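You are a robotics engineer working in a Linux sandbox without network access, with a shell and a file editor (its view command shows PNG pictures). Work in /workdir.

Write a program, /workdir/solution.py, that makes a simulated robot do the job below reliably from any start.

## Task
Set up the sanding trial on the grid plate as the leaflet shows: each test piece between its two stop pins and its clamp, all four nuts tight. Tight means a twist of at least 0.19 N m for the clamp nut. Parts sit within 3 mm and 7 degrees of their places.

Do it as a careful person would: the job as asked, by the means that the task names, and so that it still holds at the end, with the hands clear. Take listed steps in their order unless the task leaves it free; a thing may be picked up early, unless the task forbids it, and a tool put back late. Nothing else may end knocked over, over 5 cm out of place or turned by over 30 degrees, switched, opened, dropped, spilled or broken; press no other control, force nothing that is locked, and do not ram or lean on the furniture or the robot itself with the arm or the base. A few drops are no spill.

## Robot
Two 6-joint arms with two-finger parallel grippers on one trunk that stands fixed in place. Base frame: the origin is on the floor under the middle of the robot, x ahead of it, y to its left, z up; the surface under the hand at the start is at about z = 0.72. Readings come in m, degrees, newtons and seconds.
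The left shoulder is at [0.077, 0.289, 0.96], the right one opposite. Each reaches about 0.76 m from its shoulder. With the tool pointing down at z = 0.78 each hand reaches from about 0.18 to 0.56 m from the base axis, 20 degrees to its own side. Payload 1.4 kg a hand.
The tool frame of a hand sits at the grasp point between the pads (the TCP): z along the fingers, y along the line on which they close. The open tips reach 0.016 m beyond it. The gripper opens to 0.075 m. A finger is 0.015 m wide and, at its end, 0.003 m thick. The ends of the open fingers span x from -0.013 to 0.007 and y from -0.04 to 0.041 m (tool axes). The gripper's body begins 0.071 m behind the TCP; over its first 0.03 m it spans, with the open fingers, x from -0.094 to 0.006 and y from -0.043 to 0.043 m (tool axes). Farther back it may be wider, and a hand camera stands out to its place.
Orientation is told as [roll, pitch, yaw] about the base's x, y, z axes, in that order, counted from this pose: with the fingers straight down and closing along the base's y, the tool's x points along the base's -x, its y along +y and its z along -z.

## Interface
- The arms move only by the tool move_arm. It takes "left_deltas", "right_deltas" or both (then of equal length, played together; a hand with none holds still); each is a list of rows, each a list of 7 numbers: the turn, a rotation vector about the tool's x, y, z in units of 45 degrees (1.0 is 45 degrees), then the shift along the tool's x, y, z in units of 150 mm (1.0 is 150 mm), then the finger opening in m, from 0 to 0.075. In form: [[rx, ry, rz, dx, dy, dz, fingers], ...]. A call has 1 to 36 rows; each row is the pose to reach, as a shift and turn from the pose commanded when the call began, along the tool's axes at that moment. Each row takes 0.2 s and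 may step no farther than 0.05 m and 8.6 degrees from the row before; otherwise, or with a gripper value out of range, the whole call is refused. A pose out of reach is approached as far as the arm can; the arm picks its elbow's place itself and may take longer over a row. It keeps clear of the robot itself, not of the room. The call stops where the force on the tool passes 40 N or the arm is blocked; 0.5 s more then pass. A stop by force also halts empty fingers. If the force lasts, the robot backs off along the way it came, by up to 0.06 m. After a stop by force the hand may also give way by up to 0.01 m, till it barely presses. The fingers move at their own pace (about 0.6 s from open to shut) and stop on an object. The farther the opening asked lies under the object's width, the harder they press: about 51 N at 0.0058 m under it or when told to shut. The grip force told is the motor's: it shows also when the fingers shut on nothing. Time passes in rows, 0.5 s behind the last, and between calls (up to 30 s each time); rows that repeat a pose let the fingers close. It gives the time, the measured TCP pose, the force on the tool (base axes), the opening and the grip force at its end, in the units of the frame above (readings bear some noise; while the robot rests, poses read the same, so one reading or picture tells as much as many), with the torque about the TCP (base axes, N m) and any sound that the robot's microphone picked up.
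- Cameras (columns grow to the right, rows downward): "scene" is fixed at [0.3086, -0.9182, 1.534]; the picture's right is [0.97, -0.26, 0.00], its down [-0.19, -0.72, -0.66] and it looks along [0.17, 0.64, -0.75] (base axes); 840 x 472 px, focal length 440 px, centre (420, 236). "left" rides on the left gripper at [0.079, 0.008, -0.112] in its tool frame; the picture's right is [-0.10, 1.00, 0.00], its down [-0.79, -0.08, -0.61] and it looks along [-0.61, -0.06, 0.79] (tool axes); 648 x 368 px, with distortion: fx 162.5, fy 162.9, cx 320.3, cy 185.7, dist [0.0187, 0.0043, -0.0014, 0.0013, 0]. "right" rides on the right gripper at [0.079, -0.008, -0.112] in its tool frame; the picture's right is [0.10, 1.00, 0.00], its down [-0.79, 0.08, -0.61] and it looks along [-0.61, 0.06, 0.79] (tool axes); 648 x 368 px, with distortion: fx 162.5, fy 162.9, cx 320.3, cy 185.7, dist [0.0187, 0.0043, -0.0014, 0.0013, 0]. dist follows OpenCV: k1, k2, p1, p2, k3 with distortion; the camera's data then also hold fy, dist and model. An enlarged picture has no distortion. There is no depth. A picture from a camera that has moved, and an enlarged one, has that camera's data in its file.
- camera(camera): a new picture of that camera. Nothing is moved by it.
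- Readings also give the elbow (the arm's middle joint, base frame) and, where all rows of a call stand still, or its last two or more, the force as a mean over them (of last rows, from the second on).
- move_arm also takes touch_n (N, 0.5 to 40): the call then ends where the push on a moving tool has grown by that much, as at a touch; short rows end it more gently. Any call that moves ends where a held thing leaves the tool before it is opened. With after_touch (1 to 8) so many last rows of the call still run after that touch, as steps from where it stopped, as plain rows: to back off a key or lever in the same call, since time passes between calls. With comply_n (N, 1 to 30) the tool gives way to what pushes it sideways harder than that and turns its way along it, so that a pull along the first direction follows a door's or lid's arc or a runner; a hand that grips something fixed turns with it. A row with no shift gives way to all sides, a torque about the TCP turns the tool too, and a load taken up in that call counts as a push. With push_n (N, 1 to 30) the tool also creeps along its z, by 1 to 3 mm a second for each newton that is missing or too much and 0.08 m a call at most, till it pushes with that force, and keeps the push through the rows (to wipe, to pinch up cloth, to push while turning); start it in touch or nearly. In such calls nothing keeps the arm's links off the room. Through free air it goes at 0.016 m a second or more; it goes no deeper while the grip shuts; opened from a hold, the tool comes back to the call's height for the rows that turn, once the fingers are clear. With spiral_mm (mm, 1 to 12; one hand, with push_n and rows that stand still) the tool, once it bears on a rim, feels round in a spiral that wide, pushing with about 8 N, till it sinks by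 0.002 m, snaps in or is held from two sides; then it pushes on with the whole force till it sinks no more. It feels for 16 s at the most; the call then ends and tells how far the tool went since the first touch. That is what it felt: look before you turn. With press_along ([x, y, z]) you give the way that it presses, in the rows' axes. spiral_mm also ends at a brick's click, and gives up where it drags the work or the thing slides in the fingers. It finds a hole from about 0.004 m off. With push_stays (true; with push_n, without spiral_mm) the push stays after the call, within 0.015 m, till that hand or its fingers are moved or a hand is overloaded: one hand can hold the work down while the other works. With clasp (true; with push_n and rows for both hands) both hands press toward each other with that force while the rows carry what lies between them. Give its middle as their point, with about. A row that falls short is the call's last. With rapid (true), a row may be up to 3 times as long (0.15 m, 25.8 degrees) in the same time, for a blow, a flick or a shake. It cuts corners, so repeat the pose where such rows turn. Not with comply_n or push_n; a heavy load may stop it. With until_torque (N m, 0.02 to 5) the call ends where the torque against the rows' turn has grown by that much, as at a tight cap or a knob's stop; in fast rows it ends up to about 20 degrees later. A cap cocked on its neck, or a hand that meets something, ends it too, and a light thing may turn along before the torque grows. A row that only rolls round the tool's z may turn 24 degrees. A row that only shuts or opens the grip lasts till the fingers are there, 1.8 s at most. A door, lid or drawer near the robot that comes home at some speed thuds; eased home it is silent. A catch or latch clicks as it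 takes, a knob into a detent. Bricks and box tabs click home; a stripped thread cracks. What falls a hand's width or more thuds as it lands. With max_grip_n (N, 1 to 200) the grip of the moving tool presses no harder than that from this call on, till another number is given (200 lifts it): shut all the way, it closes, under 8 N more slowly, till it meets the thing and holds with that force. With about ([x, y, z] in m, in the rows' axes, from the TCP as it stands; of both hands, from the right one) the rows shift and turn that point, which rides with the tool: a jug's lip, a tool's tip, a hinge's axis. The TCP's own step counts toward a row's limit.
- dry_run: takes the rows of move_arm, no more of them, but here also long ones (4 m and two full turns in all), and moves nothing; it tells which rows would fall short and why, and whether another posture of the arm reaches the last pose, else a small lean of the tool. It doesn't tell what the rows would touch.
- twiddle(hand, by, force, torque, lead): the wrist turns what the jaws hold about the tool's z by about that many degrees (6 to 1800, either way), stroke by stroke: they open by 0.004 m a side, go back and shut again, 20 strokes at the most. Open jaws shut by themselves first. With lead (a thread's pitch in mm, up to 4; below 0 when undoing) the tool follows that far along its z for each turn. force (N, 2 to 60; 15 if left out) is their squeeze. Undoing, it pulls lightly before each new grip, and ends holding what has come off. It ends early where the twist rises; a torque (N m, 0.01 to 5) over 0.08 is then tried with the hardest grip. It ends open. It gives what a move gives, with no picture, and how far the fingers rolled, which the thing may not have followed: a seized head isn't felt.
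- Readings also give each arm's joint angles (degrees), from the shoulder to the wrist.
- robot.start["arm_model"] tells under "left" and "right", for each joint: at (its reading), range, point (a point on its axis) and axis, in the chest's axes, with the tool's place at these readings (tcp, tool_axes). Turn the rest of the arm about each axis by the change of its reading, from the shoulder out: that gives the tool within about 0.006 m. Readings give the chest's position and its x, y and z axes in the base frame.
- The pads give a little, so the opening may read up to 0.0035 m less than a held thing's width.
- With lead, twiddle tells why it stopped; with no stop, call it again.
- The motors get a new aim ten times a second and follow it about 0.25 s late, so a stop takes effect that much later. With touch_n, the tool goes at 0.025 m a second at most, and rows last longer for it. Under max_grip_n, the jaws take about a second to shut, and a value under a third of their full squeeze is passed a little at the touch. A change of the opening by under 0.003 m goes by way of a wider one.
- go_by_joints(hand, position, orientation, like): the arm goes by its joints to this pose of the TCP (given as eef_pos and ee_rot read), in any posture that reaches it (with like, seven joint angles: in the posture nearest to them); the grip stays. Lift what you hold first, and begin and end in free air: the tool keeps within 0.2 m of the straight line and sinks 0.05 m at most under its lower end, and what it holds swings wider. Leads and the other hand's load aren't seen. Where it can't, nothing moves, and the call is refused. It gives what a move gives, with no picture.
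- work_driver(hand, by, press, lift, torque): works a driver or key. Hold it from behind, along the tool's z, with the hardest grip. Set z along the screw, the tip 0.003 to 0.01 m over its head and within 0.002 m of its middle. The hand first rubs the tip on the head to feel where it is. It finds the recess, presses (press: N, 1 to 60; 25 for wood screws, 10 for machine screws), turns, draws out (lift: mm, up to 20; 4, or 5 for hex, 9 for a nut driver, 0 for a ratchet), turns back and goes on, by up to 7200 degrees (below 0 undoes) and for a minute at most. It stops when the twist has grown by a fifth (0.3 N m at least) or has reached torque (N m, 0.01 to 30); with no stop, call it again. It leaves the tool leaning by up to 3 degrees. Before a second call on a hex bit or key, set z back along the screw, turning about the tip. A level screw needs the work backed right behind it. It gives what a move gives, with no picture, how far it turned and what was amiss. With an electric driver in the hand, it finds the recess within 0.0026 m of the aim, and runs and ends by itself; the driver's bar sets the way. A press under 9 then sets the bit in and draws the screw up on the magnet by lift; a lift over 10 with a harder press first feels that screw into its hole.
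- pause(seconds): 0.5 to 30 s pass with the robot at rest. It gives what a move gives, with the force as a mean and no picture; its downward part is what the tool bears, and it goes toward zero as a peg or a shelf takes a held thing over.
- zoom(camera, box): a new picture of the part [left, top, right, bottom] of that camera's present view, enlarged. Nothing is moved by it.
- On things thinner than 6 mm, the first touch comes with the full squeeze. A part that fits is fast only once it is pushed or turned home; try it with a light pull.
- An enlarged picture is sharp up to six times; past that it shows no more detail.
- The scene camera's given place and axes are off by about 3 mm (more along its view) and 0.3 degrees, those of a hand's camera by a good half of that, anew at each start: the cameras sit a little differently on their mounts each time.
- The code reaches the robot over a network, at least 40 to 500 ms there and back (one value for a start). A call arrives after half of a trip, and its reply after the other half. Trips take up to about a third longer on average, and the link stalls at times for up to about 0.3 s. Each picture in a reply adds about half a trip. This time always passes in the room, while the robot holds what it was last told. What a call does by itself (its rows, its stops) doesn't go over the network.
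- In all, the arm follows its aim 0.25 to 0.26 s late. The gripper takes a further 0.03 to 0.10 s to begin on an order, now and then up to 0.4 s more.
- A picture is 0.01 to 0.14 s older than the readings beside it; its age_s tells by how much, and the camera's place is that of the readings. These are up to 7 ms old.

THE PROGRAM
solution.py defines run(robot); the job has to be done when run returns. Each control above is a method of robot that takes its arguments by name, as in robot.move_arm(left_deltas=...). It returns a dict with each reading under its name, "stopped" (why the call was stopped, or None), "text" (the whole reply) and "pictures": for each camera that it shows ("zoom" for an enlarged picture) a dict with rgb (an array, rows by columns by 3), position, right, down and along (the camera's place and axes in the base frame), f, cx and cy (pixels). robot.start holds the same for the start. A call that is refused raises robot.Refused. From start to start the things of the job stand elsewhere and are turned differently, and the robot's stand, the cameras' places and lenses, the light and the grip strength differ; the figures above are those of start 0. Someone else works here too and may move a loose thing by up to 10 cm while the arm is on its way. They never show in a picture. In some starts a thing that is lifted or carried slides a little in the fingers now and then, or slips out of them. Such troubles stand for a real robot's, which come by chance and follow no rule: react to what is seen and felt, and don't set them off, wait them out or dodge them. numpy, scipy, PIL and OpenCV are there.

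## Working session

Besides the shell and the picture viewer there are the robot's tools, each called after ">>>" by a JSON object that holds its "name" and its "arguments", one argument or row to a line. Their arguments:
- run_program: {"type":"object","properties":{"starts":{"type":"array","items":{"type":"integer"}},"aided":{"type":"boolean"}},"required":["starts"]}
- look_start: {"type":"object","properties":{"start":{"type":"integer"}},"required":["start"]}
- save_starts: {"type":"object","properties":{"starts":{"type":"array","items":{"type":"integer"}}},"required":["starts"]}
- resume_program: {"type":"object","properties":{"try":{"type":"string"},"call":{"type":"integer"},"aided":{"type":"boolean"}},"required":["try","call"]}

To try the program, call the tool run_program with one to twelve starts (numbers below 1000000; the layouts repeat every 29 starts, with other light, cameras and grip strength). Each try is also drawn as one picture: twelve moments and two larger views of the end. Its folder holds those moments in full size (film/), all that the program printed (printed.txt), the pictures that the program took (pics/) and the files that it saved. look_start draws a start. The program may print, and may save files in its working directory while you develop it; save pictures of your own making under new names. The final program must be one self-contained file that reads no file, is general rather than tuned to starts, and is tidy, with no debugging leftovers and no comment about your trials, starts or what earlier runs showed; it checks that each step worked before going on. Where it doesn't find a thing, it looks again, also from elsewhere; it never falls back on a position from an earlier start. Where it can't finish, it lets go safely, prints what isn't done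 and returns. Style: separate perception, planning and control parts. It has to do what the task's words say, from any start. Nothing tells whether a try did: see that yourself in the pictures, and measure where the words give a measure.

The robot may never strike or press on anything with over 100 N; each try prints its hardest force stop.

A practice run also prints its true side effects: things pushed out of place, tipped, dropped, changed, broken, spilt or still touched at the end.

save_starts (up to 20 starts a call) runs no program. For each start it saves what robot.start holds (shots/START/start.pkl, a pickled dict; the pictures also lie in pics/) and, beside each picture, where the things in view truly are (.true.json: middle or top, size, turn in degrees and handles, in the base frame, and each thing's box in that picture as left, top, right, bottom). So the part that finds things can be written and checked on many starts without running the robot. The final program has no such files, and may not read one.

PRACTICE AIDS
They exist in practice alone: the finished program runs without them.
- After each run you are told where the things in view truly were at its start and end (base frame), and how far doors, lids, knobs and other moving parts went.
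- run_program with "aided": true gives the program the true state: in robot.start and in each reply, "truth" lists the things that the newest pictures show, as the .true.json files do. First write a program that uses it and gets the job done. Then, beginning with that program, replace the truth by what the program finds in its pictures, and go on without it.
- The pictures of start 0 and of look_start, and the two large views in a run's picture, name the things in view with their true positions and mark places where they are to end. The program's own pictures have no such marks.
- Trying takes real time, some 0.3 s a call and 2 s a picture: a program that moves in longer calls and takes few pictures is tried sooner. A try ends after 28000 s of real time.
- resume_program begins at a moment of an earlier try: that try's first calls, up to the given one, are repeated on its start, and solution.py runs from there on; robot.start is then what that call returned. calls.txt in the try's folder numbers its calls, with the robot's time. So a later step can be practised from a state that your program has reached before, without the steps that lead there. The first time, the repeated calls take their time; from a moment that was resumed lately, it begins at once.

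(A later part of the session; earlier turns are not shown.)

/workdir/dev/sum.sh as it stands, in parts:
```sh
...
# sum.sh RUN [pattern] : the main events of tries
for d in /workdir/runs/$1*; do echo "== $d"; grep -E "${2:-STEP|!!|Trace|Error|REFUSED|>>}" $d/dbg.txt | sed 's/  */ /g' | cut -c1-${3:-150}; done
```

>>> {"name": "run_program", "arguments": {
  "starts": [9,0,4],
  "aided": true
}}

```text
start 9: the program ran to its end; ended at 2060 s after 1524 calls; force stops 0; side effects: none; picture: runs/036_start9/film.png
truly, at the start (base frame, m): beech test piece middle [0.325, 0.052, 0.734], turned -72.0 degrees; stop pin middle [0.524, -0.462, 0.743], turned -98.0 degrees; stop pin middle [0.519, -0.502, 0.743], turned -98.0 degrees; side clamp middle [0.273, -0.424, 0.725], turned -116.0 degrees; primed test piece middle [0.291, 0.171, 0.734], turned 54.0 degrees; stop pin middle [0.513, -0.541, 0.743], turned -98.0 degrees; stop pin middle [0.507, -0.581, 0.743], turned -98.0 degrees; side clamp middle [0.281, -0.545, 0.725], turned -76.0 degrees; brass test piece middle [0.584, 0.04, 0.734], turned -106.0 degrees; stop pin middle [0.564, -0.468, 0.743], turned -98.0 degrees; stop pin middle [0.558, -0.507, 0.743], turned -98.0 degrees; side clamp middle [0.359, -0.439, 0.725], turned -114.0 degrees; lacquered test piece middle [0.494, 0.108, 0.734], turned 27.0 degrees; stop pin middle [0.553, -0.547, 0.743], turned -98.0 degrees; stop pin middle [0.547, -0.587, 0.743], turned -98.0 degrees; side clamp middle [0.393, -0.506, 0.725], turned -98.0 degrees
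truly, at the end (base frame, m): beech test piece middle [0.44, -0.057, 0.75], turned -90.0 degrees; side clamp middle [0.347, -0.057, 0.741], turned -90.0 degrees; primed test piece middle [0.424, -0.152, 0.75], turned 90.0 degrees; stop pin middle [0.48, -0.168, 0.738], turned -60.0 degrees; stop pin middle [0.416, -0.264, 0.738], turned -60.0 degrees; side clamp middle [0.347, -0.153, 0.741], turned -91.0 degrees; brass test piece middle [0.391, -0.247, 0.75], turned -90.0 degrees; stop pin middle [0.48, -0.136, 0.738], turned -60.0 degrees; stop pin middle [0.416, -0.232, 0.738], turned -60.0 degrees; side clamp middle [0.232, -0.158, 0.735], turned -22.0 degrees; lacquered test piece middle [0.408, -0.343, 0.75], turned -91.0 degrees; stop pin middle [0.448, -0.329, 0.738], turned -75.0 degrees; stop pin middle [0.448, -0.36, 0.738], turned -60.0 degrees; side clamp middle [0.348, -0.248, 0.741], turned -91.0 degrees; clamp nut middle [0.338, -0.248, 0.761], turned -74.0 degrees; clamp nut middle [0.338, -0.056, 0.761], turned -96.0 degrees

start 0: the program ran to its end; ended at 1235 s after 1007 calls; force stops 0; side effects: none; picture: runs/036_start0/film.png
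truly, at the start (base frame, m): beech test piece middle [0.341, 0.064, 0.734], turned -101.0 degrees; stop pin middle [0.5, -0.434, 0.743], turned -89.0 degrees; stop pin middle [0.5, -0.474, 0.743], turned -89.0 degrees; side clamp middle [0.296, -0.467, 0.725], turned -85.0 degrees; primed test piece middle [0.326, 0.16, 0.734], turned -88.0 degrees; stop pin middle [0.501, -0.514, 0.743], turned -89.0 degrees; stop pin middle [0.501, -0.554, 0.743], turned -89.0 degrees; side clamp middle [0.299, -0.53, 0.725], turned 115.0 degrees; brass test piece middle [0.599, 0.005, 0.734], turned 118.0 degrees; stop pin middle [0.54, -0.434, 0.743], turned -89.0 degrees; stop pin middle [0.54, -0.474, 0.743], turned -89.0 degrees; side clamp middle [0.415, -0.426, 0.725], turned -99.0 degrees; lacquered test piece middle [0.477, 0.156, 0.734], turned -118.0 degrees; stop pin middle [0.541, -0.514, 0.743], turned -89.0 degrees; stop pin middle [0.541, -0.554, 0.743], turned -89.0 degrees; side clamp middle [0.37, -0.52, 0.725], turned -94.0 degrees
truly, at the end (base frame, m): beech test piece middle [0.44, -0.056, 0.75], turned -90.0 degrees; stop pin middle [0.512, -0.072, 0.738], turned -60.0 degrees; side clamp middle [0.348, -0.056, 0.741], turned -89.0 degrees; primed test piece middle [0.423, -0.151, 0.75], turned 90.0 degrees; stop pin middle [0.48, -0.168, 0.738], turned -57.0 degrees; stop pin middle [0.416, -0.264, 0.738], turned -60.0 degrees; side clamp middle [0.348, -0.152, 0.741], turned -89.0 degrees; brass test piece middle [0.392, -0.248, 0.75], turned -90.0 degrees; stop pin middle [0.416, -0.232, 0.738], turned -60.0 degrees; side clamp middle [0.348, -0.249, 0.741], turned -91.0 degrees; lacquered test piece middle [0.407, -0.346, 0.75], turned 89.0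 degrees; stop pin middle [0.448, -0.328, 0.738], turned 30.0 degrees; stop pin middle [0.448, -0.36, 0.738], turned -60.0 degrees; side clamp middle [0.348, -0.344, 0.741], turned -91.0 degrees; clamp nut middle [0.338, -0.056, 0.761], turned 117.0 degrees; clamp nut middle [0.338, -0.248, 0.761], turned -129.0 degrees

start 4: the program ran to its end; ended at 1714 s after 1313 calls; force stops 0; side effects: none; picture: runs/036_start4/film.png
truly, at the start (base frame, m): beech test piece middle [0.342, -0.045, 0.734], turned -86.0 degrees; stop pin middle [0.528, -0.591, 0.743], turned -92.0 degrees; stop pin middle [0.527, -0.631, 0.743], turned -92.0 degrees; side clamp middle [0.288, -0.537, 0.725], turned -177.0 degrees; primed test piece middle [0.296, 0.097, 0.734], turned -48.0 degrees; stop pin middle [0.525, -0.671, 0.743], turned -92.0 degrees; stop pin middle [0.524, -0.711, 0.743], turned -92.0 degrees; side clamp middle [0.287, -0.653, 0.725], turned -80.0 degrees; brass test piece middle [0.651, -0.071, 0.734], turned -75.0 degrees; stop pin middle [0.568, -0.593, 0.743], turned -92.0 degrees; stop pin middle [0.567, -0.633, 0.743], turned -92.0 degrees; side clamp middle [0.386, -0.554, 0.725], turned -83.0 degrees; lacquered test piece middle [0.528, 0.036, 0.734], turned -153.0 degrees; stop pin middle [0.565, -0.673, 0.743], turned -92.0 degrees; stop pin middle [0.564, -0.713, 0.743], turned -92.0 degrees; side clamp middle [0.368, -0.661, 0.725], turned -76.0 degrees
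truly, at the end (base frame, m): beech test piece middle [0.44, -0.156, 0.75], turned -90.0 degrees; stop pin middle [0.512, -0.14, 0.738], turned -45.0 degrees; stop pin middle [0.48, -0.236, 0.738], turned -61.0 degrees; side clamp middle [0.347, -0.156, 0.741], turned 88.0 degrees; primed test piece middle [0.424, -0.252, 0.75], turned -90.0 degrees; stop pin middle [0.48, -0.268, 0.738], turned -13.0 degrees; stop pin middle [0.416, -0.364, 0.738], turned -45.0 degrees; side clamp middle [0.348, -0.444, 0.741], turned -91.0 degrees; brass test piece middle [0.39, -0.348, 0.75], turned 89.0 degrees; stop pin middle [0.512, -0.172, 0.738], turned -45.0 degrees; stop pin middle [0.416, -0.332, 0.738], turned -59.0 degrees; side clamp middle [0.347, -0.252, 0.741], turned -91.0 degrees; lacquered test piece middle [0.407, -0.445, 0.75], turned 90.0 degrees; stop pin middle [0.448, -0.428, 0.738], turned -73.0 degrees; stop pin middle [0.448, -0.46, 0.738], turned 27.0 degrees; side clamp middle [0.347, -0.348, 0.741], turned -92.0 degrees
```

```bash
cd /workdir && for s in 9 0 4; do echo "== $s"; grep -E '!!|search|Trace|Error' runs/036_start$s/dbg.txt | sed 's/  */ /g' | cut -c1-130; done
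```

```text
== 9
#315 331s !! DROP beech test piece 0.67 [-11.92 175.33 42.07 0.1 -0.2 6. ]
#315 331s !! the beech test piece was dropped
#321 342s search beech test piece [ -4. 243. -2.] 0 0.49 [ -4. 230. 11.] 93 0.85
#350 390s search beech test piece [-10. 412. -2.] 0 0.9 [-10. 412. -4.] 1 0.9
#399 448s !! DROP primed test piece 0.77 [-33.28 109.68 41.56 -0.2 0.3 171.7 ]
#399 448s !! the primed test piece was dropped
#405 458s search primed test piece [-38. 97. 14.] 0 0.51 [-36. 85. 36.] 89 0.67
#412 468s !! the primed test piece is not where it was seen
#423 487s search primed test piece [-38. 79. 14.] 0 0.64 [-43. 92. 33.] 85 0.67
#430 504s search primed test piece [-37. 95. 14.] 0 0.59 [-40. 86. 25.] 89 0.73
#457 548s search primed test piece [-22. 257. -2.] 0 0.83 [-22. 256. -2.] 1 0.83
#505 612s !! DROP brass test piece 0.52 [ 71.51 245.59 42.54 -0.5 0.3 156.6 ]
#505 612s !! the brass test piece was dropped
#511 622s search brass test piece [ 72. 246. -2.] 0 0.91 [ 71. 246. -0.] 1 0.91
#561 689s !! DROP lacquered test piece 0.98 [ 57.97 233.57 39.24 -0.2 -0. 61.4 ]
#561 689s !! the lacquered test piece was dropped
#567 699s search lacquered test piece [ 58. 234. -2.] 0 0.73 [ 58. 234. -2.] 2 0.74
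#627 766s !! DROP clamp 0.84 [-77.28 82.96 41.58 0.2 -0.2 -3.7 ]
#627 766s !! the clamp was dropped
#633 776s search clamp [-71. 83. 5.] 0 0.89 [-71. 83. 7.] 6 0.9
#689 841s !! DROP clamp 0.97 [-80.17 36.55 40.22 0.1 -0.1 -0.9 ]
#689 841s !! the clamp was dropped
#695 851s search clamp [-79. 30. 5.] 0 0.7 [-78. 28. 12.] 39 0.91
#709 876s !! the clamp slipped out of the fingers
#715 885s search clamp [-180. 51. -11.] 0 0.41 [-183. 42. 1.] 90 0.86
#720 896s !! the clamp is not where it was seen
#766 943s !! DROP clamp 0.65 [ -65.32 -153.06 41.31 0.9 0.3 -2.4 ]
#766 943s !! the clamp was dropped
#772 953s search clamp [ -54. -165. 5.] 0 0.38 [ -60. -156. 29.] 23 0.86
#778 968s search clamp [-188. 55. -11.] 0 0.55 [-177. 16. 26.] 38 0.72
#784 985s search clamp [-182. 53. -11.] 0 0.42 [-183. 42. -1.] 90 0.87
#795 998s !! the clamp was missed by the fingers
#802 1009s search clamp [ -73. -120. 5.] 0 0.89 [ -73. -120. 6.] 4 0.9
#810 1022s !! the clamp is not where it was seen
#867 1082s !! the clamp is not where it was seen
#876 1095s !! the clamp is not where it was seen
#884 1109s !! the clamp is not where it was seen
#893 1122s !! the clamp is not where it was seen
#901 1135s !! the clamp is not where it was seen
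#910 1148s !! the clamp is not where it was seen
#921 1167s !! the clamp is not where it was seen
#931 1187s !! the clamp is not where it was seen
#941 1200s !! the clamp is not where it was seen
#955 1219s !! the clamp is not where it was seen
#955 1219s !! GAVE UP the clamp is not where it was seen
#985 1250s search clamp [-188. 54. -11.] 0 0.57 [-182. 37. 4.] 89 0.73
#991 1266s search clamp [-180. 51. -11.] 0 0.39 [-183. 43. -1.] 89 0.84
#991 1266s !! inspection clamp D
#996 1276s !! the clamp is not where it was seen
#1005 1291s !! the clamp is not where it was seen
#1014 1305s !! the clamp is not where it was seen
#1022 1319s !! the clamp is not where it was seen
#1031 1333s !! the clamp is not where it was seen
#1039 1348s !! the clamp is not where it was seen
#1048 1362s !! the clamp is not where it was seen
#1060 1383s !! the clamp is not where it was seen
#1071 1404s !! the clamp is not where it was seen
#1080 1419s !! the clamp is not where it was seen
#1080 1419s !! GAVE UP the clamp is not where it was seen
#1109 1442s search clamp [-188. 54. -11.] 0 0.57 [-179. 34. 6.] 43 0.71
#1115 1458s search clamp [-177. 51. -11.] 0 0.42 [-183. 42. 0.] 91 0.86
#1115 1458s !! inspection clamp D
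#1126 1476s !! the clamp is not where it was seen
#1136 1492s !! the clamp is not where it was seen
#1148 1510s search clamp [-194. 32. -11.] 0 0.43 [-183. 39. 11.] 94 0.71
#1154 1522s search clamp [-181. 53. -11.] 0 0.41 [-182. 42. 0.] 91 0.87
#1166 1534s !! the clamp is not where it was seen
#1179 1554s search clamp [-185. 39. -11.] 0 0.44 [-183. 40. 12.] 68 0.72
#1185 1566s search clamp [-181. 53. -11.] 0 0.39 [-183. 42. 2.] 89 0.87
#1190 1578s !! the clamp is not where it was seen
#1199 1593s !! the clamp is not where it was seen
#1207 1607s !! the clamp is not where it was seen
#1216 1622s !! the clamp is not where it was seen
#1224 1636s !! the clamp is not where it was seen
#1233 1650s !! the clamp is not where it was seen
#1245 1670s !! the clamp is not where it was seen
#1245 1670s !! GAVE UP the clamp is not where it was seen
#1275 1700s search clamp [-188. 54. -11.] 0 0.58 [-179. 35. 6.] 44 0.73
#1281 1716s search clamp [-181. 52. -11.] 0 0.37 [-183. 42. 2.] 91 0.85
#1281 1716s !! inspection clamp D
#1292 1733s !! the clamp is not where it was seen
#1310 1759s !! the clamp is not where it was seen
#1319 1773s !! the clamp is not where it was seen
#1327 1787s !! the clamp is not where it was seen
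#1336 1801s !! the clamp is not where it was seen
#1344 1815s !! the clamp is not where it was seen
#1353 1829s !! the clamp is not where it was seen
#1365 1845s !! the clamp is not where it was seen
#1378 1862s !! the clamp is not where it was seen
#1394 1879s !! the clamp is not where it was seen
#1394 1879s !! GAVE UP the clamp is not where it was seen
== 0
#293 328s !! DROP beech test piece 0.97 [ 23.98 147.69 39.3 -0.1 0.4 179.3 ]
#293 328s !! the beech test piece was dropped
#299 339s search beech test piece [ 13. 148. 14.] 0 0.9 [ 13. 148. 13.] 2 0.89
#350 389s !! DROP primed test piece 0.46 [-32.39 209.66 38.4 0.2 -0.1 0.8 ]
#350 389s !! the primed test piece was dropped
#356 400s search primed test piece [-26. 215. -2.] 0 0.74 [-27. 213. 7.] 20 0.85
#384 448s search primed test piece [-17. 263. -2.] 0 0.88 [-17. 264. -1.] 2 0.88
#431 512s !! DROP brass test piece 0.8 [21.77 4.56 39.54 -0.3 0.3 5.9 ]
#431 512s !! the brass test piece was dropped
#437 523s search brass test piece [ 66. -13. 14.] 0 0.57 [ 62. -10. 18.] 88 0.89
#464 565s search brass test piece [-158. -77. -2.] 0 0.91 [-159. -78. 1.] 3 0.91
#512 628s !! DROP lacquered test piece 0.7 [ 19.93 270.97 43.67 -0.7 0.2 150.8 ]
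#512 628s !! the lacquered test piece was dropped
#518 639s search lacquered test piece [ 20. 271. -2.] 0 0.73 [ 20. 272. -1.] 7 0.75
#574 712s !! DROP clamp 0.91 [-80.35 100.43 39.82 0.1 0.1 0.6 ]
#574 712s !! the clamp was dropped
#580 723s search clamp [-71. 102. 5.] 0 0.9 [-71. 102. 7.] 5 0.9
#627 793s !! DROP clamp 0.99 [-69.95 49.2 38.29 -0.2 0.2 -2.5 ]
#627 793s !! the clamp was dropped
#633 803s search clamp [-52. 57. 5.] 0 0.39 [-65. 48. 31.] 24 0.9
#660 842s search clamp [-160. 43. -11.] 0 0.91 [-160. 42. -9.] 2 0.91
#717 902s !! DROP clamp 0.71 [-63.98 -99.41 41.11 0.4 0.3 -2.2 ]
#717 902s !! the clamp was dropped
#723 912s search clamp [-48. -96. 5.] 0 0.81 [-48. -95. 8.] 10 0.85
#824 1003s !! DROP clamp 0.46 [ -69.09 -241.37 42.09 1.1 0.5 -2. ]
#824 1003s !! the clamp was dropped
#830 1014s search clamp [ -60. -242. -11.] 0 0.91 [ -61. -242. -10.] 5 0.91
== 4
#163 200s !! DROP stop pin 0.66 [ 71.83 -110.52 52.31 -0.1 0.1 28.8 ]
#163 200s !! the stop pin was dropped
#169 211s search stop pin [ 87. -85. 6.] 90 0.91 [ 87. -85. 6.] 85 0.91
#196 259s search stop pin [ 57. -219. -10.] 90 0.9 [ 58. -220. -11.] 73 0.91
#348 435s !! DROP stop pin 0.98 [ 33.11 -160.61 51.45 0.6 0.5 44. ]
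#348 435s !! the stop pin was dropped
#354 447s search stop pin [ -3. -184. 6.] 90 0.85 [ 230. -257. 23.] 37 0.81
#445 552s !! the stop pin does not go into its place
#462 580s search stop pin [-235. -51. -10.] 90 0.57 [-162. -177. -2.] 4 0.91
#516 645s !! DROP beech test piece 0.89 [ 4.21 160.88 40.75 -0.1 -0.3 0.8 ]
#516 645s !! the beech test piece was dropped
#522 656s search beech test piece [ -0. 161. 14.] 0 0.87 [ -0. 161. 13.] 3 0.87
#569 709s !! DROP primed test piece 0.96 [ 4.19 72.14 40.09 -0.2 0. 1.8 ]
#569 709s !! the primed test piece was dropped
#575 719s search primed test piece [ 5. 77. 14.] 0 0.66 [ 4. 77. 19.] 12 0.69
#611 764s search primed test piece [ 5. 48. 14.] 0 0.67 [ 5. 49. 18.] 11 0.68
#611 764s !! the primed test piece does not sit well
#659 819s !! DROP brass test piece 0.76 [35.89 14.06 38.54 -0.3 0.8 3.8 ]
#659 819s !! the brass test piece was dropped
#665 830s search brass test piece [ 56. -19. 14.] 0 0.37 [48. -9. 24.] 91 0.77
#693 874s search brass test piece [-163. -144. -2.] 0 0.89 [-164. -144. 1.] 1 0.91
#738 928s !! DROP lacquered test piece 0.91 [ 14.84 -105.43 39.16 -0. -0. 10.3 ]
#738 928s !! the lacquered test piece was dropped
#744 940s search lacquered test piece [ 19. -93. 14.] 0 0.72 [ 19. -94. 14.] 2 0.69
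#799 1000s !! DROP clamp 0.78 [-83.96 55.55 41.94 0.7 -0.4 -18.6 ]
#799 1000s !! the clamp was dropped
#805 1011s search clamp [-81. 83. 5.] 0 0.88 [-81. 83. 6.] 7 0.88
#852 1064s !! DROP clamp 0.92 [-66.53 16.95 40.59 0.5 0.4 0.8 ]
#852 1064s !! the clamp was dropped
#858 1074s search clamp [-74. 11. 5.] 0 0.86 [-74. 11. 8.] 12 0.87
#915 1136s !! DROP clamp 0.97 [-74.63 -59.97 40.09 0.3 0.4 0.5 ]
#915 1136s !! the clamp was dropped
#921 1146s search clamp [-67. -89. 5.] 0 0.21 [-67. -80. 14.] 83 0.62
#961 1199s search clamp [-59. -85. 5.] 0 0.39 [-64. -90. 17.] 73 0.77
#967 1211s search clamp [-63. -74. 5.] 0 0.31 [-67. -79. 16.] 66 0.68
#972 1219s !! the clamp is not where it was seen
#984 1239s search clamp [-52. -90. 5.] 0 0.4 [-71. -82. 29.] 79 0.76
#990 1251s search clamp [-61. -76. 5.] 0 0.35 [-67. -79. 16.] 64 0.69
#995 1259s !! the clamp is not where it was seen
#1007 1280s search clamp [-52. -90. 5.] 0 0.46 [-70. -83. 27.] 80 0.76
#1013 1292s search clamp [-63. -83. 5.] 0 0.29 [-67. -79. 16.] 67 0.69
#1018 1302s !! the clamp is not where it was seen
#1030 1322s search clamp [-61. -84. 5.] 0 0.4 [-72. -83. 26.] 74 0.77
#1036 1334s search clamp [-63. -63. 5.] 0 0.31 [-67. -79. 16.] 64 0.7
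#1041 1342s !! the clamp is not where it was seen
#1053 1363s search clamp [-62. -84. 5.] 0 0.41 [-75. -79. 32.] 74 0.77
#1059 1375s search clamp [-62. -75. 5.] 0 0.35 [-68. -79. 16.] 67 0.7
#1074 1394s !! the right arm fell short
#1080 1402s !! DROP clamp 0.89 [-151.94 -124.7 49.4 -43.9 -6.9 2.9 ]
#1080 1402s !! the clamp was dropped
#1086 1414s search clamp [-185. -155. -11.] 0 0.9 [-185. -155. -10.] 6 0.9
#1266 1637s !! DROP nut 0.8 [ -72.32 -201.78 37.29 0.2 0.1 32.8 ]
#1266 1637s !! the nut was dropped
#1272 1651s search nut [ -72. -203. -8.] 0 0.91 [ -72. -203. -7.] 6 0.91
```

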